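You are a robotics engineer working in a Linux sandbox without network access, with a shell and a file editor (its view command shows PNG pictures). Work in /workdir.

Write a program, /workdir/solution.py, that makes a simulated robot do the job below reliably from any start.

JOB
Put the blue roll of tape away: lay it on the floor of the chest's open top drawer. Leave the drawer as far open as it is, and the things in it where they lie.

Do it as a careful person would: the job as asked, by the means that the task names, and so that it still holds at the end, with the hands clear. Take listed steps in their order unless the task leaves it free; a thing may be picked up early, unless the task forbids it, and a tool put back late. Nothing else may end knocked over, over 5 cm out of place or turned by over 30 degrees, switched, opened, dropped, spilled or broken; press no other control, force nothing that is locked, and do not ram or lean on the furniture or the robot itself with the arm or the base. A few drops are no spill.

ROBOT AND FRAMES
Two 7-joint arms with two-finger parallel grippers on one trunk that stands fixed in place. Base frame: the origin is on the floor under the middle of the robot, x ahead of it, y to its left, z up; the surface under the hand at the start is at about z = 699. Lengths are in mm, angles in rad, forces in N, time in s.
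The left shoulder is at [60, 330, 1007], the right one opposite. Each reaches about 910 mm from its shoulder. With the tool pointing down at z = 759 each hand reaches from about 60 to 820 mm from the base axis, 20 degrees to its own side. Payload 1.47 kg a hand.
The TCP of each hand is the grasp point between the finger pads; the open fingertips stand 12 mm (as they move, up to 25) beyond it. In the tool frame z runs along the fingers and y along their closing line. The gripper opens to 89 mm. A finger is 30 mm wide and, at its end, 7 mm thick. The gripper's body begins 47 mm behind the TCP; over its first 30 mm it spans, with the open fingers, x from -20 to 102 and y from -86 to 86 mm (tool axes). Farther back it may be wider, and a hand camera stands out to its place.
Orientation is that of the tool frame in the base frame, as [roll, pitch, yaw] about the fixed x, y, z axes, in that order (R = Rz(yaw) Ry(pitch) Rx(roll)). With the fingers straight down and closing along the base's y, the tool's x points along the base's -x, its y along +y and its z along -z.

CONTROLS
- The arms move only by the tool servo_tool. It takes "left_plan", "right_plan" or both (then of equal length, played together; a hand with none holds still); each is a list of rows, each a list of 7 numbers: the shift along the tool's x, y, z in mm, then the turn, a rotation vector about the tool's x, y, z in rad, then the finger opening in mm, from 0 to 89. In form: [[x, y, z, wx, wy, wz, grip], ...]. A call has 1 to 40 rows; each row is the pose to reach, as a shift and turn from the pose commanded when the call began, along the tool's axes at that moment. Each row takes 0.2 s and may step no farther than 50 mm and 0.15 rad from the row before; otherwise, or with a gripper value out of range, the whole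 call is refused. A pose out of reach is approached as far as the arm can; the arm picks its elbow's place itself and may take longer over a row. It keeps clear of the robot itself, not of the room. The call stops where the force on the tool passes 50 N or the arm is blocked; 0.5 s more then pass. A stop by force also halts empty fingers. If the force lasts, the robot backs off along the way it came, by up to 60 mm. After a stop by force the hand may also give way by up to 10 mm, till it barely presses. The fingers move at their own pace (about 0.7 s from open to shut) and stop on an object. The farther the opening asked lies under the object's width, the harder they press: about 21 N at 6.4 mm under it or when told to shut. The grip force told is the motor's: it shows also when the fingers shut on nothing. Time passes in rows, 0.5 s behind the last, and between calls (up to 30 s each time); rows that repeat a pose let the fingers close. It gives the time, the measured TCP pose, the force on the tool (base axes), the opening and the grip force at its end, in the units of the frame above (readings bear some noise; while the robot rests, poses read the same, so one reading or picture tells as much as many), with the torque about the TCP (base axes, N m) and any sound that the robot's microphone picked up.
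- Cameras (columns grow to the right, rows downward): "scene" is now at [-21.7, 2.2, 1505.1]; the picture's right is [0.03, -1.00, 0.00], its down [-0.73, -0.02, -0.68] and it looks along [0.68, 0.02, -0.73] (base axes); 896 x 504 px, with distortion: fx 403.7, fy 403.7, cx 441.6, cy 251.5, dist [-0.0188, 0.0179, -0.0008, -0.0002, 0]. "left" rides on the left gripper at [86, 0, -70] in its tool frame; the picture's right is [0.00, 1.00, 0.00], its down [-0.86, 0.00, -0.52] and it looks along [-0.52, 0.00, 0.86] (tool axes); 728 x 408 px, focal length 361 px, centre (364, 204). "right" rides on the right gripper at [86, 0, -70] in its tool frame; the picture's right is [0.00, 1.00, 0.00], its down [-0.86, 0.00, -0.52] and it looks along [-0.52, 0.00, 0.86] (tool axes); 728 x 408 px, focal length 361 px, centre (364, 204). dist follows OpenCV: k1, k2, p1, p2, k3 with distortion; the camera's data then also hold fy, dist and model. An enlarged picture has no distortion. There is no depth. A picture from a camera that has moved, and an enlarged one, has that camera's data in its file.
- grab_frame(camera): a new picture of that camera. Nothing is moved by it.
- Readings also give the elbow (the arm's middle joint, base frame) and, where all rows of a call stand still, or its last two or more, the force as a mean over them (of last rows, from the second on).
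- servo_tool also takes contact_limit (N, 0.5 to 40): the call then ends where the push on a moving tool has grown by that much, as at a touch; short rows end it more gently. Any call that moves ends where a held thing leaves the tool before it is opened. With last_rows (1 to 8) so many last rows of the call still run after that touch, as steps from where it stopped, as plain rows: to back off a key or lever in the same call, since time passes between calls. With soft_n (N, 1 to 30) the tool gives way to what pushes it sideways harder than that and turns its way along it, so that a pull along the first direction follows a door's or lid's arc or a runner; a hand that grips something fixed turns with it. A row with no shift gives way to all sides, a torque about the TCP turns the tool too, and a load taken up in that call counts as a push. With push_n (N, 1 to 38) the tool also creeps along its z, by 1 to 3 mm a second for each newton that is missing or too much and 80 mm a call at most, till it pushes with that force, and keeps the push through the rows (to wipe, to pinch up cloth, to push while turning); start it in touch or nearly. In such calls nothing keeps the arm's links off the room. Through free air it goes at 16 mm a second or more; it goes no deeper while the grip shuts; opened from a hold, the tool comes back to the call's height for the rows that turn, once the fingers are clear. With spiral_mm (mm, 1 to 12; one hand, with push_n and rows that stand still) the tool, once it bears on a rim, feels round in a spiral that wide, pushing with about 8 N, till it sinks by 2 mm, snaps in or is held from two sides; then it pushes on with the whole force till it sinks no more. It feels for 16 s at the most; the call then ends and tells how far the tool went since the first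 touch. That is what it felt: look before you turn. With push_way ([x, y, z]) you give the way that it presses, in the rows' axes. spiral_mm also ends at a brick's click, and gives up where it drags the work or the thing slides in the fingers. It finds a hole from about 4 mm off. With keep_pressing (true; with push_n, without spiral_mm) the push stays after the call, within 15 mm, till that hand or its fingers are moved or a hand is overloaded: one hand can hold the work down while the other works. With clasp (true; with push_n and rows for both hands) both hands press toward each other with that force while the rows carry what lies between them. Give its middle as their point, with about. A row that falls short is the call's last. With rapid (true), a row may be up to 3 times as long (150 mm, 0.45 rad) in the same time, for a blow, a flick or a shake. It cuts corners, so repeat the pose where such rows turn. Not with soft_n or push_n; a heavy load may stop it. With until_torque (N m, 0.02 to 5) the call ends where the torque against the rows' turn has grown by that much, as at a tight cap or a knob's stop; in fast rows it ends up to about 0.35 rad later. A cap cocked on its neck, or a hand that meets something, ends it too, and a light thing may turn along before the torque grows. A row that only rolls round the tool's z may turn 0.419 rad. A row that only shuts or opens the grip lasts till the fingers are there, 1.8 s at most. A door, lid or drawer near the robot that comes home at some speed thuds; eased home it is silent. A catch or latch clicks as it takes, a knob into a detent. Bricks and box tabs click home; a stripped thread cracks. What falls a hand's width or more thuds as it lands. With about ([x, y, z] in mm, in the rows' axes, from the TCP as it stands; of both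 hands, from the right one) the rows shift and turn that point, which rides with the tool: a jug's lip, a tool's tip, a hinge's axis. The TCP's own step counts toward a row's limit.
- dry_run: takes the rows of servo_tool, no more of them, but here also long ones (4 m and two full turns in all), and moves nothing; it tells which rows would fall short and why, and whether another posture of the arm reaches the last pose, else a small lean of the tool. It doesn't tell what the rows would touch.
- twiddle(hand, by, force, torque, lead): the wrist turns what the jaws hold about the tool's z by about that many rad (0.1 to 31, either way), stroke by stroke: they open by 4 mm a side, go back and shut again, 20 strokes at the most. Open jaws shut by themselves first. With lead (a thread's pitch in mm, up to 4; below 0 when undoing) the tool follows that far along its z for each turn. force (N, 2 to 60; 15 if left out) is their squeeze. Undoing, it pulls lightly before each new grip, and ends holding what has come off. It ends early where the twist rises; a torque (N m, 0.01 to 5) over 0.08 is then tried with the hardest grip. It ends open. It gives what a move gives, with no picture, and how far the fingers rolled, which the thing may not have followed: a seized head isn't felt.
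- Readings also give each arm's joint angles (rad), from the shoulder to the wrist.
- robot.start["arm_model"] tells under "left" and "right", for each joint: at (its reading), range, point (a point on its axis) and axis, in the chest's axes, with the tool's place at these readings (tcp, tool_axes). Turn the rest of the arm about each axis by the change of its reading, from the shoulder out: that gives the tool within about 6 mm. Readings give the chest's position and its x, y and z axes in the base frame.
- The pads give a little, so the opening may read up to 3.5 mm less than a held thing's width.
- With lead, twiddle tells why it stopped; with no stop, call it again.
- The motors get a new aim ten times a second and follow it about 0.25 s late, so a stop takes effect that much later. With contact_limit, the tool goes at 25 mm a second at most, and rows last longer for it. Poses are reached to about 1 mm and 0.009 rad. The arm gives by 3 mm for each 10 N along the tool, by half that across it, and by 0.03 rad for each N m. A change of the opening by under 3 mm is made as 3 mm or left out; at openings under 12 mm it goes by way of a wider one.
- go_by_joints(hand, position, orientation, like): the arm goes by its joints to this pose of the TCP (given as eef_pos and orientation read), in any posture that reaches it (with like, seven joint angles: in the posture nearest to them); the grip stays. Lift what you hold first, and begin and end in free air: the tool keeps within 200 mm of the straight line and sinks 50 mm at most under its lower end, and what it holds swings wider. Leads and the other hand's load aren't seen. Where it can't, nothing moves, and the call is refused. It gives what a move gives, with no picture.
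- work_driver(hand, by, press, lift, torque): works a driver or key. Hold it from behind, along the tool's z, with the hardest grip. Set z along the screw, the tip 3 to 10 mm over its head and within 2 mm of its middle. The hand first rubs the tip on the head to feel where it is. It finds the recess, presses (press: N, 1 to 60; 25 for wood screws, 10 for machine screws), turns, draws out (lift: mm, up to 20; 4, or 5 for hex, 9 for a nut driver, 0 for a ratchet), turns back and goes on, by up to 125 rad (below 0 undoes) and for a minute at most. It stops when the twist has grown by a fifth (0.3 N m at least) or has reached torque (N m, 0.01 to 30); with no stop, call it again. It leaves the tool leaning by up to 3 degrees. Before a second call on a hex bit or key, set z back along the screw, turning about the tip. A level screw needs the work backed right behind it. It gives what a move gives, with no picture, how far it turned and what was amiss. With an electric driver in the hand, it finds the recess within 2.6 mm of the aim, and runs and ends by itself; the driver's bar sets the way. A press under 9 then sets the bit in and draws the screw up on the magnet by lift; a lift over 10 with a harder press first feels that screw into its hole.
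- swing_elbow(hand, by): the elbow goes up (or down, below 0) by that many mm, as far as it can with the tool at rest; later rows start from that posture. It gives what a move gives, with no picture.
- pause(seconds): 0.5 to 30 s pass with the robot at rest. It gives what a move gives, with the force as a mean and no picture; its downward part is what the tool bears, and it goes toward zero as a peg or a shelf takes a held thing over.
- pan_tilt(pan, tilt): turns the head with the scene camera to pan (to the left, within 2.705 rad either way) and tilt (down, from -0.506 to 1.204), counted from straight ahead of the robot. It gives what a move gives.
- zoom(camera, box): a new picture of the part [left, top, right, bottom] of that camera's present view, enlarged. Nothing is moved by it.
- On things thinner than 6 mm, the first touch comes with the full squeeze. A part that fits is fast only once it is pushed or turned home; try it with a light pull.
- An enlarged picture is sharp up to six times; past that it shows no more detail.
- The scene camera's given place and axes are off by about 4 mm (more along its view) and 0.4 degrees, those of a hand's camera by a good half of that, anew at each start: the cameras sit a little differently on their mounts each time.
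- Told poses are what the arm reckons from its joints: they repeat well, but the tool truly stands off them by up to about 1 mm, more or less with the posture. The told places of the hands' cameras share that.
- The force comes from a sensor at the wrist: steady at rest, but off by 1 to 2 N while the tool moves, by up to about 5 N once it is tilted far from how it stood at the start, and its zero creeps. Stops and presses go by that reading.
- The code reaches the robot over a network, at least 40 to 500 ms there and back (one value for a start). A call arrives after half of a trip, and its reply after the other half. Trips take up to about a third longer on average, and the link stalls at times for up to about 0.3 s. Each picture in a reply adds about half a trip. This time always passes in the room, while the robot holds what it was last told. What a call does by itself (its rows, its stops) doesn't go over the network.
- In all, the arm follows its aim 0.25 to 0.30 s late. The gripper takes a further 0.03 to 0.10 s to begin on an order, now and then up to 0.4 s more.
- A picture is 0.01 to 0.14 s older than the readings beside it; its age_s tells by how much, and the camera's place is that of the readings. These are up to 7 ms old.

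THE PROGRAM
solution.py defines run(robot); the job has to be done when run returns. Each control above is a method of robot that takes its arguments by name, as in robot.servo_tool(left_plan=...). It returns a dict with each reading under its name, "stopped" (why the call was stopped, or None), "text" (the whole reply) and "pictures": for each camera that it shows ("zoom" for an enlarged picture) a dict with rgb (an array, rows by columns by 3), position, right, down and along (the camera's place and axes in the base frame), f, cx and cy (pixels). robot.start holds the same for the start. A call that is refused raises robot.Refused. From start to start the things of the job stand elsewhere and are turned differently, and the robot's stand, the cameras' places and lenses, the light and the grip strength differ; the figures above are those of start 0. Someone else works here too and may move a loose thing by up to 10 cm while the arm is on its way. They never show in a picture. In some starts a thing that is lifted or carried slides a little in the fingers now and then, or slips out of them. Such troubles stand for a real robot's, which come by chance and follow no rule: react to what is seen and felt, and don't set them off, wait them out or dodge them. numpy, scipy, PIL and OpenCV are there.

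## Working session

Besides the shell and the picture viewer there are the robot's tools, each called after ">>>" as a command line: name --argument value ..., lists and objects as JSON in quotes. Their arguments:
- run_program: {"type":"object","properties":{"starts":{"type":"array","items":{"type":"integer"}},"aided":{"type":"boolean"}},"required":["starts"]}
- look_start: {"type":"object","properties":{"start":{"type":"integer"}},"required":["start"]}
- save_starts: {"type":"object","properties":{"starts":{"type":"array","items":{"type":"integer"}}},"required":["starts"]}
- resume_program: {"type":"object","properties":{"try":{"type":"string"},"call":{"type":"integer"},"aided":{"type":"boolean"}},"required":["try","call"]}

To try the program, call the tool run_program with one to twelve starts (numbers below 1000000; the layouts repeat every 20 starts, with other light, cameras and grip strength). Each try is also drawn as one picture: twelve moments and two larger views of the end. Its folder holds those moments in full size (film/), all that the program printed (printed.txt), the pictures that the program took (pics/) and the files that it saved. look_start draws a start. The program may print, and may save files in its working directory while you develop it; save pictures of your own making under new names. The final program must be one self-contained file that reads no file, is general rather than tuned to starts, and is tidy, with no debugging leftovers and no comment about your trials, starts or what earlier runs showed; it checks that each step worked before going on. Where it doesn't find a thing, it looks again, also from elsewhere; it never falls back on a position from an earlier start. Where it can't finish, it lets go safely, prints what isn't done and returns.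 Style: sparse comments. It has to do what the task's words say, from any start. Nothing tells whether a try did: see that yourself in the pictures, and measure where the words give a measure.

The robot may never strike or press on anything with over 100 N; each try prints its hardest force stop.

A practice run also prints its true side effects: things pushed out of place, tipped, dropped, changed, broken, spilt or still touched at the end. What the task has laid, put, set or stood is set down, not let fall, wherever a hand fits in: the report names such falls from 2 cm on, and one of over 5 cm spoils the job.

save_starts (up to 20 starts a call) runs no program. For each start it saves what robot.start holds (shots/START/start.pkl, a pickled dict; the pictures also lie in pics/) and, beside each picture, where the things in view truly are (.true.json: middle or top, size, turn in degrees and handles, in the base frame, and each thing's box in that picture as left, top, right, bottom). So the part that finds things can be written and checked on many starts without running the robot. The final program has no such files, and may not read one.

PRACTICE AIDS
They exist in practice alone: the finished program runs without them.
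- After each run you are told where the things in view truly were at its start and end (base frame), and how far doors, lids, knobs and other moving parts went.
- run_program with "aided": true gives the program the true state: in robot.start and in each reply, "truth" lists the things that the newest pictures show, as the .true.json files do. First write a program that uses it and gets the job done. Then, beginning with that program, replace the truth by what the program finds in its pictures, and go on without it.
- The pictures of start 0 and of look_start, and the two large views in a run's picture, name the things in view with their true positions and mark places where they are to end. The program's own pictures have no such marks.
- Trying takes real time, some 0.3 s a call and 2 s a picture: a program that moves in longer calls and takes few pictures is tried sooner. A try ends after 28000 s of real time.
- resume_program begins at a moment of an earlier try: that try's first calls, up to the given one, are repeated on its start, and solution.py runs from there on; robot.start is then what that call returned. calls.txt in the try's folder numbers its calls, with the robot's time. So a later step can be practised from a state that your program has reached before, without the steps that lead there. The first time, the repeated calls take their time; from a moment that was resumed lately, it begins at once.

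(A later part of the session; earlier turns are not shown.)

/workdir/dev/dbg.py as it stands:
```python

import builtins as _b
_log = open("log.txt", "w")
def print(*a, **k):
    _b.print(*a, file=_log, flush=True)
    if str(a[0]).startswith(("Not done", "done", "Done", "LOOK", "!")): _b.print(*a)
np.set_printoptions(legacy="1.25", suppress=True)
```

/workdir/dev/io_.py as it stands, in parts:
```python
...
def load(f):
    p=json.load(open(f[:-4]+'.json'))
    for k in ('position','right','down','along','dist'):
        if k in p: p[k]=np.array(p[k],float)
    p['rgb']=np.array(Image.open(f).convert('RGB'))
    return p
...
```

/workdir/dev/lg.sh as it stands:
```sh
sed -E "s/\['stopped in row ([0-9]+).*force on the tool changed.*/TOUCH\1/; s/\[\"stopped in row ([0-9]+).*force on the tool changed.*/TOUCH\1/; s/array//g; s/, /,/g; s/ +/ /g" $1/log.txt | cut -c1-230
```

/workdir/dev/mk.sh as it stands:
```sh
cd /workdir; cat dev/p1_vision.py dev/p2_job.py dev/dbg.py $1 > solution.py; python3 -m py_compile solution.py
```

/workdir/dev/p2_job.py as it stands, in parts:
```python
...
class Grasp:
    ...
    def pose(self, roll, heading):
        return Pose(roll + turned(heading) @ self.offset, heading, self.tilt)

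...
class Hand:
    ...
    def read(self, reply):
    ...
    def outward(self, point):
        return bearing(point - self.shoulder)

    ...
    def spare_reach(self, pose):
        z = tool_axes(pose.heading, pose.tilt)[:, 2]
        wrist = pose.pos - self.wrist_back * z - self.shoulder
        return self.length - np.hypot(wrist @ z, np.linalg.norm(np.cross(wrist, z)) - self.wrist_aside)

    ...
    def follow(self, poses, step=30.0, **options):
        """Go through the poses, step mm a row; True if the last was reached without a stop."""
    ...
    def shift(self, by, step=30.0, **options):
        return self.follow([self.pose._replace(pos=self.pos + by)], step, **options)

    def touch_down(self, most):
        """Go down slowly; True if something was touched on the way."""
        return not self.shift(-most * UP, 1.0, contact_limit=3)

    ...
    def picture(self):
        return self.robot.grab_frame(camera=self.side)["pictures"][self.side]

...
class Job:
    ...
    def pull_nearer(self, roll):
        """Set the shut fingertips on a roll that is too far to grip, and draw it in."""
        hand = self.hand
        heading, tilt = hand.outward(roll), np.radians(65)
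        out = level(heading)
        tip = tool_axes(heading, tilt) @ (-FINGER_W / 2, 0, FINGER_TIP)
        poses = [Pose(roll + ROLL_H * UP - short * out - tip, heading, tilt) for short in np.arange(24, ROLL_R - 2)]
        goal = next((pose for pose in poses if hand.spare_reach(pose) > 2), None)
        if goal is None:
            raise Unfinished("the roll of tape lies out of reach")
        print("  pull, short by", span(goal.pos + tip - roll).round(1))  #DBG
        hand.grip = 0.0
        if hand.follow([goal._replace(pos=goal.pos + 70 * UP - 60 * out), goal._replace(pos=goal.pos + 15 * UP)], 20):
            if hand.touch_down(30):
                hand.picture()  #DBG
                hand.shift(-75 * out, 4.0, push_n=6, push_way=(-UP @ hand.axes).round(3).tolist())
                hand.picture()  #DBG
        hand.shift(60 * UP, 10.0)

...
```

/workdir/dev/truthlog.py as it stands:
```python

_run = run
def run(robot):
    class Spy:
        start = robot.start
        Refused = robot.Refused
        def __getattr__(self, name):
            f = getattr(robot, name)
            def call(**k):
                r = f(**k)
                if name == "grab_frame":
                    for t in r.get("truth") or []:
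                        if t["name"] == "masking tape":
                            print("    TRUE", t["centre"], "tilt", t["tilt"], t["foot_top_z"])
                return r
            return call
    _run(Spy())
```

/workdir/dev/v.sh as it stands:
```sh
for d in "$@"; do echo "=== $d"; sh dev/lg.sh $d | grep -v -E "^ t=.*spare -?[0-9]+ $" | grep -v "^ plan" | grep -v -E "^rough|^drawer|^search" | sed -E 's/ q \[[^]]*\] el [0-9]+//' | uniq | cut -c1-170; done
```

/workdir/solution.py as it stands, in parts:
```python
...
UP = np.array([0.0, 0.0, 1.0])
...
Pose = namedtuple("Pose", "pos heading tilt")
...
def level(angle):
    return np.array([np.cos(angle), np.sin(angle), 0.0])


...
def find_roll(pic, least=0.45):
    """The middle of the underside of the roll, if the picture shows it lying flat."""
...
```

```bash
cd /workdir && sh dev/v.sh runs/008_*
```

```text
=== runs/008_start1
 TRUE [766.0,203.0,872.0] tilt 0 [860.0,885.0]
locate (([766.5,202.5,862. ]),([-199., 767., 862.]),1.0)
 chose (27,-1,15.0,0.0,'direct') far 718.0
 TRUE [828.0,186.0,872.0] tilt 0 [860.0,885.0]
hover (([829.1,186.7,861. ]),([-183., 830., 861.]),0.62)
 TRUE [828.0,186.0,872.0] tilt 0 [860.0,885.0]
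locate (([828.2,186.4,862.4]),([-183., 829., 862.]),1.0)
 chose (30,-1,20.0,5.0,'direct') far 782.0
 TRUE [828.0,186.0,872.0] tilt 0 [860.0,885.0]
hover (([829.5,186.2,861. ]),([-183., 830., 861.]),0.91)
 t=34 left n=19 to [830. 232. 879.] [-5. 20.] err [-0.3 -0.2 8.5] w 50.8 F [-0.4,-0.4,0.9] spare 22 TOUCH15
 TRUE [830.0,186.0,873.0] tilt 1 [860.0,886.0]
 gripped 21.2 22.7 top 861.2 off [ 1.6 -0.1 0.6] share 0.72 [-0.3,-0.7,0.1] 27.5
carry True
 t=55 left n=40 to [649. 180. 711.] [90. 20.] err [ 1. -0.3 25.6] w 20.4 F [0.0,-0.8,0.7] spare 89 TOUCH18
 set down at [650.1 179.3 736.6]
 TRUE [695.0,185.0,716.0] tilt 4 [698.0,734.0]
 TRUE [693.0,185.0,712.0] tilt 0 [699.0,724.0]
locate (([694. ,184.3,700.7]),([-181., 695., 701.]),0.88)
done
=== runs/008_start33
 TRUE [919.0,230.0,872.0] tilt 0 [860.0,885.0]
locate (([917.5,229.9,863.4]),([-230., 917., 863.]),1.0)
 chose (92,1,45.0,0.0,'stage') far 863.0
 TRUE [919.0,230.0,872.0] tilt 0 [860.0,885.0]
hover (([917.2,229.7,862.2]),([-230., 917., 862.]),0.91)
 t=29 left n=19 to [906. 187. 880.] [-7. 45.] err [0.7 1. 6.7] w 52.9 F [1.7,0.1,0.9] spare 19 TOUCH16
 TRUE [917.0,230.0,873.0] tilt 0 [860.0,886.0]
 gripped 22.7 25.1 top 861.0 off [-2.2 -0. 0.7] share 0.64 [1.7,0.1,2.0] 28.0
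carry True
 t=45 left n=40 to [781. 231. 876.] [-6. 45.] err [-0.2 -0.5 15.6] w 22.7 F [2.0,0.2,0.6] spare 149 TOUCH28
 set down at [781. 230.4 891.2]
 TRUE [791.0,273.0,873.0] tilt 1 [860.0,886.0]
 TRUE [792.0,273.0,872.0] tilt 0 [860.0,885.0]
locate (([790.6,273.1,863.6]),([-274., 790., 864.]),1.0)
 chose (26,1,15.0,0.0,'direct') far 733.0
 TRUE [792.0,273.0,872.0] tilt 0 [860.0,885.0]
hover (([791.1,273.3,862.2]),([-274., 791., 862.]),0.92)
 t=63 left n=19 to [784. 229. 880.] [-4. 15.] err [ 0.5 -0.2 6.6] w 50.4 F [0.5,0.6,0.9] spare 47 TOUCH17
 TRUE [792.0,272.0,873.0] tilt 0 [860.0,885.0]
 gripped 21.3 22.3 top 860.2 off [-0.8 -0.1 1.9] share 0.66 [-0.3,0.5,-0.1] 27.6
carry True
 t=86 left n=40 to [647. 175. 711.] [-90. 15.] err [-0.1 0.2 18.6] w 21.3 F [0.8,-0.6,1.1] spare 129 TOUCH24
 set down at [647.2 175.4 729.5]
 TRUE [692.0,171.0,712.0] tilt 0 [699.0,725.0]
 TRUE [692.0,171.0,712.0] tilt 0 [699.0,724.0]
locate (([691.5,170.5,701.7]),([-171., 691., 702.]),1.0)
done
=== runs/008_start9
 TRUE [445.0,920.0,872.0] tilt 0 [860.0,885.0]
locate (([447.4,918.8,858.4]),([-337., 965., 858.]),1.0)
 chose (34,-1,15.0,0.0,'direct') far 705.0
 TRUE [445.0,920.0,872.0] tilt 0 [860.0,885.0]
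hover (([446.8,918.6,857.1]),([-337., 964., 857.]),0.9)
 t=26 left n=19 to [407. 940. 875.] [57. 15.] err [ 0.2 -0.1 11.2] w 49.9 F [-0.4,-0.7,1.0] spare 76 TOUCH10
 TRUE [447.0,918.0,873.0] tilt 0 [860.0,885.0]
 gripped 21.1 22.3 top 860.1 off [ 0.3 -2.6 -3. ] share 0.74 [-0.1,-0.5,0.3] 27.5
carry True
 t=48 left n=40 to [319. 672. 712.] [135. 15.] err [-0.2 -0.4 22. ] w 20.8 F [-0.6,-0.1,0.2] spare 299 TOUCH19
 set down at [318.6 671.7 733.9]
 TRUE [347.0,707.0,716.0] tilt 4 [698.0,733.0]
 TRUE [346.0,706.0,712.0] tilt 0 [699.0,724.0]
locate (([348.2,705.2,697.3]),([-255., 744., 697.]),0.89)
done
```

```bash
cd /workdir && cat > dev/resume.py <<'E'

_run2 = run
def run(robot):
    print("! keys", [k for k in robot.start if not k.startswith(("left", "right"))])
    _run2(robot)
E
cat dev/truthlog.py dev/resume.py > /tmp/x.py; sh dev/mk.sh /tmp/x.py
```

```text
(no output)
```

>>> resume_program --try "runs/007_start33" --call 14 --aided true

```text
start 33: the program ran to its end; ended at 101 s after 36 calls; force stops 0; side effects: none; picture: runs/009_start33/film.png
truly, at the start (base frame, mm): masking tape middle [919.0, 230.0, 872.0], turned 61.0 degrees; top chest drawer inside top [754.0, -200.0, 699.0], turned -90.0 degrees; ink-blotted card middle [772.0, 30.0, 861.0], turned -88.0 degrees; pen middle [621.0, -36.0, 704.0], turned -76.0 degrees; index card middle [820.0, -150.0, 861.0], turned -85.0 degrees
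truly, at the end (base frame, mm): masking tape middle [693.0, 205.0, 712.0], turned 153.0 degrees; top chest drawer inside top [754.0, -200.0, 699.0], turned -90.0 degrees; ink-blotted card middle [772.0, 30.0, 861.0], turned -88.0 degrees; ink pad middle [900.0, 30.0, 868.0], turned -90.0 degrees; pen middle [796.0, 122.0, 704.0], turned -87.0 degrees
truly, parts that move: stapler arm turns from 0 (shut) to 9 (open) degrees: -0 at the start, -0 to -0 on the way, -0 at the end; top chest drawer slides from 0 (shut) to 373 (open) mm: 200 at the start, 200 to 200 on the way, 200 at the end
! keys ['stopped', 'text', 't', 'chest position', 'chest axes', 'head pan, tilt', 'taken', 'truth', 'pictures', 'arm_model']
done
```

```bash
cd /workdir && sh dev/v.sh runs/009_*
```

```text
=== runs/009_start33
! keys ['stopped','text','t','chest position','chest axes','head pan,tilt','taken','truth','pictures','arm_model']
 TRUE [963.0,159.0,872.0] tilt 0 [860.0,885.0]
locate (([960.7,158.8,863.5]),([-158., 961., 863.]),1.0)
 chose None far 917.0
 pull,short by 24.0
 t=41 left n=31 to [922. 167. 898.] [-11. 65.] err [ 0.5 -0.7 4.5] w 0.0 F [2.8,-0.2,1.1] spare 23 TOUCH31
 TRUE [963.0,159.0,872.0] tilt 0 [860.0,885.0]
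 TRUE [892.0,174.0,872.0] tilt 0 [860.0,885.0]
 TRUE [891.0,175.0,872.0] tilt 0 [860.0,885.0]
locate (([889.6,174.3,863. ]),([-174., 890., 863.]),1.0)
 chose (45,-1,35.0,10.0,'direct') far 844.0
 TRUE [891.0,175.0,872.0] tilt 0 [860.0,885.0]
hover (([889.4,174.6,862.1]),([-174., 889., 862.]),0.92)
 t=62 left n=19 to [883. 219. 880.] [-0. 35.] err [0.4 0.5 7.7] w 51.5 F [0.9,-0.1,0.9] spare 19 TOUCH16
 TRUE [890.0,174.0,873.0] tilt 1 [860.0,886.0]
 gripped 21.6 23.9 top 860.8 off [-1.8 -0.8 1.9] share 0.66 [1.7,-0.1,1.3] 28.3
carry True
 t=87 left n=40 to [648. 199. 713.] [90. 35.] err [-0.3 -0.3 20. ] w 21.6 F [-1.0,2.7,-2.2] spare 72 TOUCH24
 set down at [648.1 198.3 732.8]
 TRUE [693.0,205.0,714.0] tilt 2 [699.0,729.0]
 TRUE [693.0,205.0,712.0] tilt 0 [699.0,724.0]
locate (([692.3,205.2,702.2]),([-205., 692., 702.]),0.96)
done
```

```bash
cd /workdir && python3 - <<'E'
s=open('dev/p2_job.py').read()
old=s[s.index("        if hand.follow([goal._replace(pos=goal.pos + 70 * UP - 60 * out)"):s.index("        hand.shift(60 * UP, 10.0)")]
new='''        if hand.follow([goal._replace(pos=goal.pos + 70 * UP - 60 * out), goal._replace(pos=goal.pos + 15 * UP)], 20.0):
            hand.touch_down(35)
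            hand.picture()  #DBG
            hand.shift(-75 * out, 4.0, push_n=6, push_way=(-UP @ hand.axes).round(3).tolist())
            hand.picture()  #DBG
'''
open('dev/p2_job.py','w').write(s.replace(old,new))
E
cat > dev/exp.py <<'E'

def _run(robot):
    job = Job(robot)
    hand = job.hand = job.hands[0]
    roll = find_roll(robot.start["pictures"]["left"])
    # stretch test, beside the roll
    heading, tilt = hand.outward(roll) + np.radians(6.5), np.radians(65)
    for spare in (2, 0, -2):
        d = 1000
        while hand.spare_reach(Pose(hand.shoulder * (1, 1, 0) + d * level(heading) + 909 * UP, heading, tilt)) < spare: d -= 0.5
        goal = Pose(hand.shoulder * (1, 1, 0) + d * level(heading) + 909 * UP, heading, tilt)
        hand.grip = 0.0
        print("stretch", spare, d, hand.follow([goal._replace(pos=goal.pos + 70 * UP - 60 * level(heading)), goal._replace(pos=goal.pos + 15 * UP)], 20.0))
        print(hand.touch_down(20), hand.pos - goal.pos, np.degrees(hand.pose.tilt))
        hand.shift(-60 * level(heading) + 50 * UP)
    job.pull_nearer(roll)
    hand.picture()
E
cat dev/truthlog.py dev/exp.py > /tmp/x.py; sh dev/mk.sh /tmp/x.py; sed -i 's/np.arange(24, ROLL_R - 2)/np.arange(51, ROLL_R - 2)/' solution.py
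```

```text
(no output)
```

>>> resume_program --try "runs/007_start33" --call 14 --aided true

```text
start 33: the program ran to its end; ended at 68 s after 16 calls; force stops 1, the hardest at 60 N; side effects: none; picture: runs/010_start33/film.png
truly, at the start (base frame, mm): masking tape middle [919.0, 230.0, 872.0], turned 61.0 degrees; top chest drawer inside top [754.0, -200.0, 699.0], turned -90.0 degrees; ink-blotted card middle [772.0, 30.0, 861.0], turned -88.0 degrees; pen middle [621.0, -36.0, 704.0], turned -76.0 degrees; index card middle [820.0, -150.0, 861.0], turned -85.0 degrees
truly, at the end (base frame, mm): masking tape middle [890.0, 172.0, 872.0], turned 61.0 degrees; top chest drawer inside top [754.0, -200.0, 699.0], turned -90.0 degrees; ink-blotted card middle [772.0, 30.0, 861.0], turned -88.0 degrees; ink pad middle [900.0, 30.0, 868.0], turned -90.0 degrees; water bottle middle [1080.0, 250.0, 966.0], turned 0.0 degrees; pen middle [796.0, 122.0, 704.0], turned -87.0 degrees; lid middle [1080.0, 250.0, 1070.0], turned 0.0 degrees; rubber stamp middle [1060.0, 30.0, 899.0], turned -90.0 degrees; index card middle [820.0, -150.0, 861.0], turned -85.0 degrees; index card middle [950.0, -150.0, 861.0], turned -94.0 degrees; stapler arm middle [1100.0, -151.0, 901.0], turned to -0.0 degrees (shut 0.0, open 9.0)
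truly, parts that move: stapler arm turns from 0 (shut) to 9 (open) degrees: -0 at the start, -0 to -0 on the way, -0 at the end; top chest drawer slides from 0 (shut) to 373 (open) mm: 200 at the start, 200 to 200 on the way, 200 at the end
```

```bash
cd /workdir && sh dev/lg.sh runs/010_*
```

```text
 t=24 left n=11 to [957. 263. 924.] [-4. 65.] err [0.3 3.7 1.1] w 0.0 F [2.4,1.0,0.5] q [3.0,-1.5,-2.2,0.3,-1.3,0.3,0.4] el 983 spare 4 
stretch 2 899.5 True
 t=30 left n=21 to [957. 267. 905.] [-4. 65.] err [-2. -3.2 -1.1] w 0.0 F [2.3,0.0,-0.1] q [3.1,-1.6,-2.4,0.3,-1.2,0.2,0.4] el 973 spare 3 
False [-1.72509308 0.48007486 -5. ] 64.97608386901626
 t=31 left n=3 to [895. 268. 954.] [-4. 65.] err [ 2.5 0.1 -0.1] w 0.0 F [2.7,0.3,0.2] q [2.7,-1.1,-2.4,1.1,-1.9,0.2,1.3] el 1105 spare 64 
 t=34 left n=6 to [959. 263. 924.] [-4. 65.] err [-2.1 0.5 0.5] w 0.0 F [2.3,-0.3,-0.2] q [3.0,-1.5,-2.2,0.4,-1.3,0.3,0.4] el 985 spare 4 
stretch 0 901.5 True
 t=40 left n=21 to [957. 264. 904.] [-4. 65.] err [-0.9 -0.7 -0.2] w 0.0 F [2.4,0.1,-0.2] q [3.1,-1.5,-2.6,0.4,-1.0,0.2,0.4] el 975 spare 3 
False [-3.01959023 -0.17166483 -4.7 ] 64.74425889013334
 t=41 left n=3 to [896. 268. 954.] [-4. 65.] err [ 53.3 -10.1 -69.3] w 0.0 F [1.9,-1.1,1.2] q [3.0,-1.6,-2.1,0.5,-1.5,0.3,0.4] el 983 spare 6 ['stops so far: 1,the hardest at 60 N','stopped in row 3 (left hand): the force on the t
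 t=45 left n=10 to [961. 263. 924.] [-4. 65.] err [-3.7 2.8 1.8] w 0.0 F [2.3,-0.4,-0.2] q [3.0,-1.6,-2.0,0.3,-1.5,0.3,0.4] el 984 spare 3 ['stops so far: 1,the hardest at 60 N']
stretch -2 903.5 True
 t=50 left n=21 to [957. 266. 906.] [-5. 65.] err [-2. -0.2 -0.2] w 0.0 F [2.3,-0.2,-0.3] q [3.0,-1.6,-2.3,0.4,-1.2,0.2,0.4] el 977 spare 4 ['stops so far: 1,the hardest at 60 N']
False [-5.71408738 2.57659548 -3.4 ] 64.68817748035832
 t=52 left n=3 to [895. 270. 956.] [-5. 65.] err [ 2.3 -2.1 -0.9] w 0.0 F [2.2,-0.1,0.0] q [2.7,-1.1,-2.4,1.1,-1.9,0.2,1.3] el 1107 spare 64 ['stops so far: 1,the hardest at 60 N']
 pull,short by 51.0
 t=55 left n=10 to [895. 172. 928.] [-11. 65.] err [ 0.4 -0.2 0.3] w 0.0 F [2.5,-0.1,0.3] q [2.9,-1.2,-2.4,1.0,-1.9,0.2,1.3] el 1081 spare 53 ['stops so far: 1,the hardest at 60 N']
 t=60 left n=36 to [895. 171. 893.] [-11. 65.] err [-0.3 0.4 15.5] w 0.0 F [2.1,-0.2,1.0] q [2.9,-1.2,-2.4,1.0,-2.0,0.2,1.3] el 1070 spare 52 ['stops so far: 1,the hardest at 60 N',"stopped in row 24 (left hand): the force on the 
 TRUE [963.0,159.0,872.0] tilt 0 [860.0,885.0]
 t=65 left n=19 to [821. 186. 909.] [-11. 65.] err [ 1.3 -0.6 0.1] w 0.0 F [4.6,-0.7,5.7] q [2.6,-1.0,-2.2,1.4,-2.5,0.4,1.8] el 1132 spare 125 ['stops so far: 1,the hardest at 60 N']
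 TRUE [891.0,172.0,872.0] tilt 0 [860.0,885.0]
 t=68 left n=7 to [822. 185. 969.] [-11. 66.] err [-1.1 0.3 -4.3] w 0.0 F [2.7,-0.6,0.1] q [2.6,-0.9,-2.2,1.5,-2.2,0.3,1.6] el 1162 spare 130 ['stops so far: 1,the hardest at 60 N']
 TRUE [890.0,172.0,872.0] tilt 0 [860.0,885.0]
```

```bash
cd /workdir && grep -h "force on the t" runs/010_start33/log.txt | head -1 | cut -c1-600; for d in runs/00[678]_*; do echo -n "$d: "; grep -oE "(left|right) n=.* q \[[^]]*\]" $d/log.txt | python3 -c "
import sys,re,numpy as np
L=[(l.split()[0],eval(l[l.index(' q [')+3:])) for l in sys.stdin]
q=np.array([x[1] for x in L if x[0]==L[-1][0]])
print(L[-1][0],'first',q[0].tolist(),'min',q.min(0).tolist(),'max',q.max(0).tolist())"; done; python3 - <<'E'
import pickle
for s in range(20):
    d=pickle.load(open(f'/workdir/shots/{s}/start.pkl','rb'))
    print(s,d['left_eef_pos'],d['left_joint angles'][:4],d['right_eef_pos'],d['right_joint angles'][:4])
E
```

```text
   t=41 left n=3 to [896. 268. 954.] [-4. 65.] err [ 53.3 -10.1 -69.3] w 0.0 F [1.9, -1.1, 1.2] q [3.0, -1.6, -2.1, 0.5, -1.5, 0.3, 0.4] el 983 spare 6 ['stops so far: 1, the hardest at 60 N', 'stopped in row 3 (left hand): the force on the tool passed its limit at 60 N (the readings are from after the stop); the commanded pose is now the mea']
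runs/006_start0: right first [-0.9, -0.2, 0.8, 1.9, -0.0, 0.9, 0.3] min [-1.2, -0.4, 0.6, 0.8, -0.6, 0.4, -0.5] max [-0.3, 1.1, 1.2, 2.2, 0.5, 1.0, 0.3]
runs/006_start1: left first [0.9, -0.5, -0.6, 2.1, -0.2, 0.9, -0.0] min [0.3, -0.5, -0.7, 1.2, -0.3, 0.7, -1.8] max [0.9, 0.8, -0.2, 2.3, 0.6, 1.2, 0.2]
runs/006_start11: right first [-0.5, -0.5, 0.2, 2.2, 0.0, 0.9, 0.2] min [-0.6, -0.7, 0.1, 1.0, -0.1, 0.3, -1.0] max [-0.1, 0.9, 0.5, 2.5, 0.4, 1.0, 0.2]
runs/006_start13: left first [0.6, 0.0, -0.6, 1.7, 0.2, 1.0, -0.5] min [0.2, -0.4, -0.6, 0.8, -0.3, 0.2, -1.7] max [0.8, 1.1, -0.0, 2.2, 0.8, 1.2, 0.2]
runs/006_start14: left first [0.7, 0.1, -0.6, 1.6, 0.2, 0.9, -0.3] min [0.2, -0.4, -0.6, 0.8, -0.3, 0.4, -2.0] max [0.9, 1.1, -0.0, 2.2, 0.8, 1.2, 0.2]
runs/006_start16: right first [-0.6, -0.2, 0.1, 2.0, 0.0, 0.8, -0.0] min [-1.2, -0.9, 0.1, 0.9, -0.2, 0.3, -1.7] max [-0.4, 1.0, 0.7, 2.6, 0.7, 1.1, 0.1]
runs/006_start2: left first [-0.4, 0.0, 0.5, 1.7, -0.3, 1.0, 0.6] min [-1.0, -0.5, 0.2, 0.8, -0.6, 0.1, -1.4] max [-0.1, 1.1, 1.1, 2.3, 0.3, 1.2, 0.6]
runs/006_start3: left first [-0.7, -0.4, 0.5, 2.0, 0.1, 0.9, 0.2] min [-1.1, -0.5, 0.4, 0.9, -0.5, 0.7, -1.4] max [-0.2, 1.0, 1.1, 2.3, 0.5, 1.2, 0.2]
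runs/006_start4: left first [0.4, -0.3, -0.2, 2.1, 0.0, 0.9, -0.1] min [0.1, -0.3, -0.2, 1.0, 0.0, 0.7, -1.4] max [0.5, 0.9, 0.3, 2.2, 0.2, 1.1, -0.0]
runs/006_start5: right first [-0.6, -0.1, 0.4, 1.9, -0.0, 0.9, 0.1] min [-1.3, -0.4, 0.3, 0.8, -0.6, 0.4, -0.8] max [-0.4, 1.1, 1.1, 2.3, 0.4, 1.1, 0.3]
runs/006_start6: right first [-0.6, -0.3, 0.4, 2.0, 0.0, 0.9, 0.2] min [-0.8, -0.7, 0.3, 0.8, -0.3, 0.3, -1.0] max [-0.2, 1.0, 0.6, 2.5, 0.5, 1.1, 0.2]
runs/006_start8: left first [-0.5, -0.2, 0.2, 2.0, -0.0, 0.9, 0.1] min [-0.5, -0.4, -0.4, 0.6, -0.3, 0.7, -0.1] max [0.2, 1.0, 0.2, 2.3, 0.1, 1.2, 1.6]
runs/007_start17: left first [-0.3, -1.0, -0.2, 2.5, -0.3, 1.1, 0.3] min [-0.4, -1.1, -0.5, 2.0, -0.3, 0.4, -2.0] max [0.1, 0.3, 0.0, 2.7, 1.0, 1.1, 0.3]
runs/007_start19: left first [-0.3, -0.2, 0.2, 2.0, -0.1, 0.9, 0.4] min [-0.6, -0.4, 0.1, 0.8, -0.1, 0.7, -1.6] max [-0.1, 1.0, 0.6, 2.3, 0.2, 1.2, 0.4]
runs/007_start25: right first [-0.6, -0.1, 0.4, 1.9, -0.0, 0.8, 0.1] min [-1.1, -0.4, 0.3, 0.8, -0.3, 0.3, -1.0] max [-0.4, 1.0, 1.0, 2.3, 0.3, 0.9, 0.1]
runs/007_start28: left first [-0.9, -0.3, 0.6, 2.0, 0.1, 0.8, 0.0] min [-0.9, -0.4, 0.0, 0.8, -0.7, 0.7, -0.2] max [-0.2, 1.0, 0.6, 2.3, 0.3, 1.2, 2.0]
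runs/007_start29: left first [-1.2, -0.2, -0.0, 1.8, -0.0, 1.6, 1.9] min [-1.2, -1.1, -0.9, 1.4, -0.9, 0.4, -0.4] max [0.2, 0.7, -0.0, 2.7, 0.5, 1.6, 2.0]
runs/007_start31: right first [-0.4, -0.5, 0.1, 2.2, 0.0, 0.9, 0.1] min [-0.5, -0.6, 0.1, 1.4, -0.1, 0.3, -1.1] max [-0.1, 0.6, 0.4, 2.5, 0.3, 0.9, 0.1]
runs/007_start32: left first [0.8, 0.2, -0.7, 1.5, 0.3, 1.0, -0.4] min [0.1, -0.1, -0.8, 0.8, -0.1, -0.2, -1.9] max [1.0, 1.2, 0.4, 2.0, 1.0, 1.2, 0.1]
runs/007_start33: left first [2.0, -0.2, -1.9, 1.7, -0.0, 1.0, -0.3] min [2.0, -0.9, -2.4, 0.9, -1.1, 0.5, -0.4] max [2.9, 0.5, -1.9, 2.2, 0.6, 1.0, 0.7]
runs/007_start34: left first [0.8, 0.1, -0.6, 1.6, 0.2, 0.9, -0.3] min [0.2, -0.4, -0.7, 0.8, -0.3, -0.2, -2.0] max [0.9, 1.2, 0.1, 2.2, 0.8, 1.1, 0.3]
runs/007_start36: right first [-0.8, -0.2, 0.3, 2.0, 0.1, 0.8, -0.1] min [-1.2, -0.9, 0.2, 0.9, -0.2, 0.3, -1.6] max [-0.4, 1.0, 0.7, 2.6, 0.7, 1.1, 0.1]
runs/007_start53: left first [0.8, 0.1, -0.8, 1.6, 0.3, 1.0, -0.5] min [0.3, -0.4, -0.9, 0.8, -0.4, 0.2, -2.0] max [1.0, 1.2, -0.1, 2.2, 0.8, 1.2, 0.3]
runs/007_start54: left first [0.9, 0.2, -0.9, 1.6, 0.3, 1.0, -0.4] min [0.4, -0.4, -0.9, 0.8, -0.4, 0.1, -1.9] max [1.1, 1.2, -0.3, 2.2, 1.2, 1.2, 0.3]
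runs/008_start1: left first [0.9, -0.5, -0.6, 2.1, -0.2, 0.9, -0.0] min [0.3, -0.5, -1.2, 0.8, -0.3, 0.7, -0.3] max [1.6, 1.1, -0.5, 2.3, 0.6, 1.4, 1.7]
runs/008_start33: left first [2.0, -0.2, -1.9, 1.7, -0.0, 1.0, -0.3] min [1.8, -1.3, -2.5, 0.8, -1.5, 0.3, -0.9] max [3.0, 0.5, -1.3, 2.2, 0.6, 1.3, 1.1]
runs/008_start9: left first [-1.2, -0.2, -0.0, 1.8, -0.0, 1.6, 1.9] min [-1.2, -1.1, -0.8, 1.3, -0.9, 0.4, -0.4] max [0.1, 0.8, -0.0, 2.7, 0.6, 1.6, 1.9]
0 [462.8, -2.5, 1112.3] [0.497, 0.18, 0.223, 1.408] [441.9, -464.5, 1065.0] [-1.29, -0.384, 0.787, 2.014]
1 [400.4, 354.2, 1086.1] [1.417, -1.019, -0.834, 2.075] [383.5, -80.6, 1091.9] [0.759, -0.237, -0.089, 1.932]
2 [413.4, 405.8, 1109.5] [-0.668, -0.415, 0.351, 2.007] [317.1, -43.5, 1167.9] [0.689, -0.262, 0.12, 1.731]
3 [224.9, 695.4, 1149.7] [-1.573, -0.243, 0.354, 1.751] [489.7, 16.3, 1070.0] [0.497, 0.267, 0.22, 1.415]
4 [348.3, 178.6, 1112.8] [0.979, -0.543, -0.347, 2.087] [380.8, -90.6, 1169.5] [0.759, -0.208, -0.099, 1.676]
5 [390.3, -33.6, 1097.7] [0.688, 0.051, 0.152, 1.607] [360.0, -450.1, 1161.3] [-1.037, -0.536, 0.429, 1.916]
6 [385.1, -70.2, 1107.5] [0.745, 0.148, 0.161, 1.461] [372.9, -517.9, 1168.4] [-1.175, -0.375, 0.468, 1.782]
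7 [462.7, -8.0, 1088.4] [0.501, 0.176, 0.225, 1.484] [399.1, -341.5, 1070.4] [1.286, -0.904, -0.826, 2.143]
8 [318.7, 460.5, 1145.5] [-0.937, -0.63, 0.29, 2.053] [462.3, 20.2, 1089.9] [0.606, 0.204, 0.129, 1.438]
9 [186.4, 710.1, 1084.3] [-1.21, -0.264, -0.035, 1.977] [318.7, 34.1, 1152.2] [0.871, -0.066, 0.077, 1.581]
10 [354.1, 363.9, 1094.0] [1.318, -1.101, -0.714, 2.152] [390.6, 32.5, 1093.0] [0.75, 0.047, 0.082, 1.625]
11 [319.5, -23.1, 1171.2] [0.799, -0.077, 0.129, 1.536] [389.7, -525.6, 1063.0] [-1.052, -0.365, 0.428, 2.093]
12 [413.2, 263.0, 1115.0] [0.892, -0.468, -0.524, 1.991] [379.5, -95.6, 1082.1] [0.864, -0.284, -0.195, 1.997]
13 [373.5, 273.1, 1115.0] [0.867, -0.609, -0.461, 2.091] [383.6, -79.7, 1092.7] [0.74, -0.232, -0.072, 1.925]
14 [336.0, 202.1, 1133.3] [1.033, -0.62, -0.382, 2.063] [382.0, -84.8, 1063.6] [0.754, -0.253, -0.091, 2.026]
15 [401.8, 229.5, 1106.5] [1.365, -0.628, -0.744, 2.012] [379.1, -97.7, 1129.1] [0.737, -0.264, -0.087, 1.848]
16 [319.9, -18.1, 1168.0] [0.82, -0.093, 0.101, 1.564] [322.6, -470.5, 1150.6] [-1.087, -0.62, 0.367, 2.012]
17 [405.4, 495.9, 1082.3] [-0.84, -0.34, 0.323, 2.033] [389.9, 31.4, 1064.5] [0.764, 0.035, 0.068, 1.721]
18 [450.8, 477.5, 1119.9] [-1.323, -0.298, 0.799, 1.803] [389.0, 40.5, 1105.9] [0.775, 0.073, 0.073, 1.557]
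19 [423.1, 513.6, 1117.9] [-0.719, -0.234, 0.213, 1.848] [391.5, 10.2, 1121.8] [0.73, 0.007, 0.07, 1.588]
```

>>> save_starts --starts '[21,24,27,30,32,33,34,35,41,47,52,55,67,72,73,74,75,87,92,93]'

```text
shots/21: start.pkl, pics/000_scene.true.json, pics/000_right.true.json, pics/000_left.true.json
shots/24: start.pkl, pics/000_scene.true.json, pics/000_right.true.json, pics/000_left.true.json
shots/27: start.pkl, pics/000_scene.true.json, pics/000_right.true.json, pics/000_left.true.json
shots/30: start.pkl, pics/000_scene.true.json, pics/000_right.true.json, pics/000_left.true.json
shots/32: start.pkl, pics/000_scene.true.json, pics/000_right.true.json, pics/000_left.true.json
shots/33: start.pkl, pics/000_scene.true.json, pics/000_right.true.json, pics/000_left.true.json
shots/34: start.pkl, pics/000_scene.true.json, pics/000_right.true.json, pics/000_left.true.json
shots/35: start.pkl, pics/000_scene.true.json, pics/000_right.true.json, pics/000_left.true.json
shots/41: start.pkl, pics/000_scene.true.json, pics/000_right.true.json, pics/000_left.true.json
shots/47: start.pkl, pics/000_scene.true.json, pics/000_right.true.json, pics/000_left.true.json
shots/52: start.pkl, pics/000_scene.true.json, pics/000_right.true.json, pics/000_left.true.json
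shots/55: start.pkl, pics/000_scene.true.json, pics/000_right.true.json, pics/000_left.true.json
shots/67: start.pkl, pics/000_scene.true.json, pics/000_right.true.json, pics/000_left.true.json
shots/72: start.pkl, pics/000_scene.true.json, pics/000_right.true.json, pics/000_left.true.json
shots/73: start.pkl, pics/000_scene.true.json, pics/000_right.true.json, pics/000_left.true.json
shots/74: start.pkl, pics/000_scene.true.json, pics/000_right.true.json, pics/000_left.true.json
shots/75: start.pkl, pics/000_scene.true.json, pics/000_right.true.json, pics/000_left.true.json
shots/87: start.pkl, pics/000_scene.true.json, pics/000_right.true.json, pics/000_left.true.json
shots/92: start.pkl, pics/000_scene.true.json, pics/000_right.true.json, pics/000_left.true.json
shots/93: start.pkl, pics/000_scene.true.json, pics/000_right.true.json, pics/000_left.true.json
```

```bash
cd /workdir && python3 - <<'E'
import pickle,os
for s in sorted(int(x) for x in os.listdir('shots') if x.isdigit() and int(x)>19):
    d=pickle.load(open(f'/workdir/shots/{s}/start.pkl','rb'))
    print(s,d['left_eef_pos'],[round(x,1) for x in d['left_joint angles']],d['right_eef_pos'],[round(x,1) for x in d['right_joint angles']])
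E
sh dev/lg.sh runs/008_start33 | grep "t=" | cut -c1-150
```

```text
21 [376.7, 268.8, 1078.7] [1.3, -0.8, -0.7, 2.2, -0.5, 1.6, -2.4] [386.4, -63.8, 1095.2] [0.6, -0.2, 0.1, 1.9, 0.0, 1.5, -2.5]
24 [327.9, 214.1, 1166.4] [1.4, -0.7, -0.5, 1.9, -0.4, 1.8, -2.3] [375.5, -109.9, 1102.5] [0.9, -0.3, -0.3, 2.0, -0.1, 1.5, -2.5]
27 [462.5, 17.8, 1084.3] [0.5, 0.1, 0.2, 1.6, -0.0, 1.5, -2.5] [359.6, -373.8, 1092.1] [-0.9, -0.7, 0.5, 2.2, 0.3, 1.6, 2.6]
30 [348.3, 391.7, 1154.9] [-0.9, -0.6, 0.4, 2.0, 0.2, 1.7, 2.6] [391.1, 21.4, 1140.9] [0.7, 0.1, 0.1, 1.5, -0.0, 1.6, -2.3]
32 [339.9, 193.3, 1165.5] [1.0, -0.5, -0.4, 1.9, -0.2, 1.7, -2.5] [385.6, -64.1, 1134.2] [0.6, -0.2, 0.1, 1.7, 0.0, 1.6, -2.5]
33 [384.2, 258.1, 1084.9] [1.4, -0.8, -0.8, 2.1, -0.5, 1.7, -2.3] [460.3, -45.3, 1110.4] [0.5, 0.1, 0.2, 1.6, -0.0, 1.5, -2.5]
34 [338.5, 197.6, 1112.0] [1.1, -0.6, -0.4, 2.1, -0.2, 1.6, -2.4] [380.5, -91.7, 1105.1] [0.8, -0.3, -0.1, 1.9, -0.0, 1.5, -2.5]
35 [357.7, 294.2, 1139.9] [1.4, -0.9, -0.7, 2.0, -0.5, 1.9, -2.3] [456.9, -73.2, 1143.1] [0.5, 0.0, 0.1, 1.5, -0.0, 1.6, -2.6]
41 [391.0, 247.3, 1080.3] [0.9, -0.5, -0.5, 2.1, -0.2, 1.5, -2.6] [390.8, -24.2, 1154.4] [0.7, -0.1, 0.1, 1.6, 0.0, 1.6, -2.4]
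47 [390.4, 28.2, 1094.3] [0.6, -0.1, 0.1, 1.8, 0.0, 1.5, -2.4] [385.8, -383.4, 1118.6] [-0.9, -0.6, 0.5, 2.1, 0.3, 1.6, 2.7]
52 [408.6, 275.7, 1156.6] [1.3, -0.6, -0.7, 1.8, -0.4, 1.8, -2.6] [375.9, -109.8, 1070.6] [0.9, -0.3, -0.3, 2.1, -0.1, 1.4, -2.4]
55 [365.7, 283.9, 1135.3] [1.1, -0.7, -0.6, 2.0, -0.4, 1.7, -2.5] [384.0, -78.4, 1166.2] [0.6, -0.2, 0.0, 1.7, 0.0, 1.7, -2.5]
67 [391.9, 7.3, 1137.8] [0.7, -0.0, 0.1, 1.6, 0.0, 1.6, -2.4] [384.1, -372.5, 1088.8] [-1.1, -0.7, 0.7, 2.1, 0.4, 1.6, 2.6]
72 [331.5, 208.9, 1132.1] [1.1, -0.7, -0.4, 2.1, -0.3, 1.7, -2.4] [372.7, -120.1, 1113.9] [0.9, -0.3, -0.3, 1.9, -0.1, 1.5, -2.5]
73 [336.0, 200.7, 1124.8] [1.3, -0.7, -0.5, 2.1, -0.3, 1.7, -2.3] [492.0, -80.7, 1109.6] [0.2, 0.1, 0.4, 1.5, -0.0, 1.5, -2.6]
74 [376.5, 268.0, 1135.3] [1.1, -0.7, -0.6, 2.0, -0.4, 1.7, -2.5] [386.5, -65.3, 1108.6] [0.6, -0.2, 0.1, 1.8, 0.0, 1.5, -2.5]
75 [394.5, 241.3, 1107.2] [1.2, -0.6, -0.7, 2.0, -0.4, 1.6, -2.5] [458.2, -71.5, 1146.9] [0.5, 0.0, 0.1, 1.5, -0.0, 1.6, -2.6]
87 [317.8, 38.7, 1168.7] [0.7, -0.2, 0.1, 1.7, 0.0, 1.7, -2.3] [356.4, -364.6, 1169.1] [-0.9, -0.7, 0.5, 1.9, 0.3, 1.8, 2.7]
92 [399.5, 233.4, 1102.2] [0.9, -0.5, -0.5, 2.1, -0.2, 1.5, -2.6] [381.9, -85.0, 1104.1] [0.8, -0.2, -0.1, 1.9, -0.0, 1.5, -2.5]
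93 [333.6, 205.4, 1168.1] [1.1, -0.6, -0.4, 1.9, -0.2, 1.8, -2.4] [378.4, -100.4, 1075.4] [0.8, -0.3, -0.2, 2.0, -0.1, 1.4, -2.5]
 t=2 right n=7 to [ 360. -200. 1120.] [168. -0.] err [ 0.3 -0.2 -0.4] w 88.8 F [-0.1,0.2,0.0] q [0.4,-0.5,0.0,2.1,0.0,1.6,-2.5] el 1290 spare 210 
 t=8 left n=25 to [ 650. 253. 1130.] [-26. 28.] err [-0. -0.1 0.1] w 88.8 F [1.1,-0.6,0.5] q [2.0,-0.2,-1.9,1.7,-0.0,1.0,-0.3] el 1294 spare 128 
 t=9 left n=3 to [ 682. 252. 1136.] [-7. 31.] err [0.7 0.1 0.2] w 88.8 F [1.1,0.1,0.0] q [2.3,-0.2,-2.0,1.6,-0.3,0.9,0.2] el 1288 spare 121 
 t=11 left n=4 to [ 649. 172. 1086.] [-15. 31.] err [-1.2 0.1 -0.6] w 88.8 F [1.1,-0.4,0.5] q [2.3,-0.1,-1.9,1.8,-0.2,0.7,0.1] el 1295 spare 162 
 t=13 left n=4 to [ 531. 174. 1086.] [-18. 31.] err [0.2 0.2 0.9] w 88.8 F [1.3,0.1,0.0] q [2.5,0.5,-2.3,2.2,0.6,0.8,-0.4] el 1280 spare 254 
 t=17 left n=11 to [ 849. 232. 1101.] [-7. 41.] err [-0.6 -0.1 0. ] w 88.8 F [1.6,-0.3,0.1] q [2.9,-0.8,-2.3,1.0,-0.8,0.9,0.3] el 1182 spare 29 
 t=20 left n=6 to [857. 193. 954.] [-7. 45.] err [ 0.4 -0.7 -0.1] w 52.9 F [1.7,-0.2,0.2] q [2.9,-0.9,-2.4,1.2,-1.1,0.5,0.7] el 1149 spare 63 
 t=23 left n=4 to [895. 188. 928.] [-7. 45.] err [-0.3 0.3 -0.5] w 52.9 F [1.5,-0.1,0.2] q [3.0,-1.1,-2.4,0.9,-1.1,0.6,0.5] el 1095 spare 28 
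 t=25 left n=9 to [906. 187. 897.] [-7. 45.] err [-0.2 -0.5 0.3] w 52.9 F [1.1,-0.3,-0.2] q [3.0,-1.2,-2.4,0.8,-1.1,0.5,0.5] el 1066 spare 19 
 t=29 left n=19 to [906. 187. 880.] [-7. 45.] err [0.7 1. 6.7] w 52.9 F [1.7,0.1,0.9] q [3.0,-1.3,-2.4,0.8,-1.1,0.5,0.5] el 1061 spare 19 TOUCH16
 t=30 left n=1 to [906. 188. 891.] [-7. 45.] err [-0.6 0.1 -0.3] w 52.9 F [1.8,-0.1,-0.1] q [3.0,-1.2,-2.4,0.8,-1.1,0.5,0.5] el 1063 spare 19 
 t=35 left n=5 to [906. 187. 923.] [-7. 45.] err [ 0.3 -0.6 -0.9] w 22.7 F [1.3,-0.2,-0.7] q [3.0,-1.2,-2.4,0.8,-1.1,0.6,0.5] el 1075 spare 18 
 t=37 left n=8 to [780. 231. 926.] [-7. 45.] err [-0.9 0.2 -0.2] w 22.7 F [1.9,0.0,-0.9] q [2.7,-0.7,-2.5,1.7,-1.3,0.3,0.9] el 1206 spare 149 
 t=39 left n=3 to [780. 231. 916.] [-7. 45.] err [ 1. 0.1 -0.2] w 22.7 F [1.7,0.0,-0.9] q [2.7,-0.7,-2.4,1.6,-1.3,0.3,1.0] el 1199 spare 148 
 t=45 left n=40 to [781. 231. 876.] [-6. 45.] err [-0.2 -0.5 15.6] w 22.7 F [2.0,0.2,0.6] q [2.7,-0.8,-2.4,1.6,-1.5,0.3,1.1] el 1187 spare 149 TOUCH28
 t=46 left n=1 to [781. 230. 892.] [-6. 45.] err [ 0. -0.1 -0.5] w 22.7 F [1.7,0.0,-0.9] q [2.7,-0.8,-2.4,1.6,-1.5,0.3,1.1] el 1187 spare 149 
 t=50 left n=5 to [781. 230. 962.] [-6. 45.] err [-0.1 0. 0.6] w 38.9 F [1.4,-0.5,0.5] q [2.6,-0.7,-2.3,1.6,-1.3,0.4,0.9] el 1208 spare 143 
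 t=52 left n=6 to [ 715. 279. 1106.] [-4. 31.] err [-0.6 0.7 -0.9] w 88.5 F [1.3,0.1,0.2] q [2.2,-0.5,-1.8,1.6,-0.7,0.9,0.4] el 1256 spare 113 
 t=55 left n=6 to [766. 230. 954.] [-4. 15.] err [-0.1 0.5 0.2] w 50.4 F [0.4,0.9,0.3] q [2.7,-0.9,-2.1,1.1,-0.8,1.2,0.4] el 1164 spare 49 
 t=56 left n=2 to [780. 229. 928.] [-4. 15.] err [ 0.1 0.9 -0.7] w 50.4 F [0.3,0.3,0.3] q [2.8,-1.0,-2.2,1.1,-0.9,1.2,0.4] el 1144 spare 41 
 t=59 left n=8 to [784. 229. 897.] [-4. 15.] err [-0.1 -0.2 0.2] w 50.4 F [0.2,0.2,-0.2] q [2.8,-1.0,-2.2,1.1,-0.9,1.1,0.4] el 1135 spare 45 
 t=63 left n=19 to [784. 229. 880.] [-4. 15.] err [ 0.5 -0.2 6.6] w 50.4 F [0.5,0.6,0.9] q [2.8,-1.0,-2.2,1.1,-0.9,1.1,0.4] el 1134 spare 47 TOUCH17
 t=64 left n=1 to [785. 228. 891.] [-4. 15.] err [-0.2 -1.1 -0.1] w 50.4 F [0.3,0.2,-0.1] q [2.8,-1.0,-2.2,1.1,-0.9,1.1,0.4] el 1135 spare 47 
 t=68 left n=5 to [784. 227. 922.] [-4. 15.] err [0. 0.7 0.5] w 21.3 F [0.5,0.2,-0.9] q [2.8,-1.0,-2.2,1.1,-0.9,1.2,0.4] el 1143 spare 40 
 t=72 left n=16 to [589. 177. 924.] [-90. 15.] err [0.2 0.6 0.8] w 21.3 F [0.1,-0.6,-0.2] q [2.2,-1.0,-1.6,1.8,-0.8,1.2,-0.8] el 1172 spare 163 
 t=81 left n=39 to [647. 177. 751.] [-90. 15.] err [-0.2 -1.5 -0.4] w 21.3 F [0.5,-0.6,-0.2] q [2.5,-1.2,-2.0,1.6,-1.0,1.0,-0.9] el 1086 spare 130 
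 t=86 left n=40 to [647. 175. 711.] [-90. 15.] err [-0.1 0.2 18.6] w 21.3 F [0.8,-0.6,1.1] q [2.5,-1.3,-2.0,1.6,-1.0,1.0,-0.9] el 1076 spare 129 TOUCH
 t=88 left n=1 to [647. 175. 730.] [-90. 15.] err [ 0.1 0. -0.2] w 21.3 F [0.3,-0.4,0.1] q [2.5,-1.3,-2.0,1.6,-1.0,1.0,-0.9] el 1075 spare 129 
 t=91 left n=7 to [647. 175. 762.] [-90. 15.] err [0.8 0.1 0.2] w 37.2 F [0.1,-0.6,0.6] q [2.5,-1.2,-2.0,1.6,-1.0,1.0,-0.9] el 1090 spare 129 
 t=93 left n=4 to [644. 175. 780.] [-90. 15.] err [-1. -0.3 0. ] w 14.3 F [0.2,-0.5,0.6] q [2.4,-1.2,-1.9,1.7,-1.0,1.0,-0.9] el 1100 spare 134 
 t=96 left n=13 to [643. 175. 962.] [-90. 15.] err [0.2 0.4 0. ] w 14.3 F [0.4,-0.8,0.4] q [2.4,-1.0,-1.7,1.5,-0.8,1.3,-0.9] el 1165 spare 100 
 t=100 left n=13 to [ 617. 191. 1106.] [-14. 31.] err [-0.4 0.4 -0.4] w 88.8 F [0.4,0.0,0.1] q [1.8,-0.4,-1.3,1.9,-0.6,0.9,0.4] el 1281 spare 181 
```

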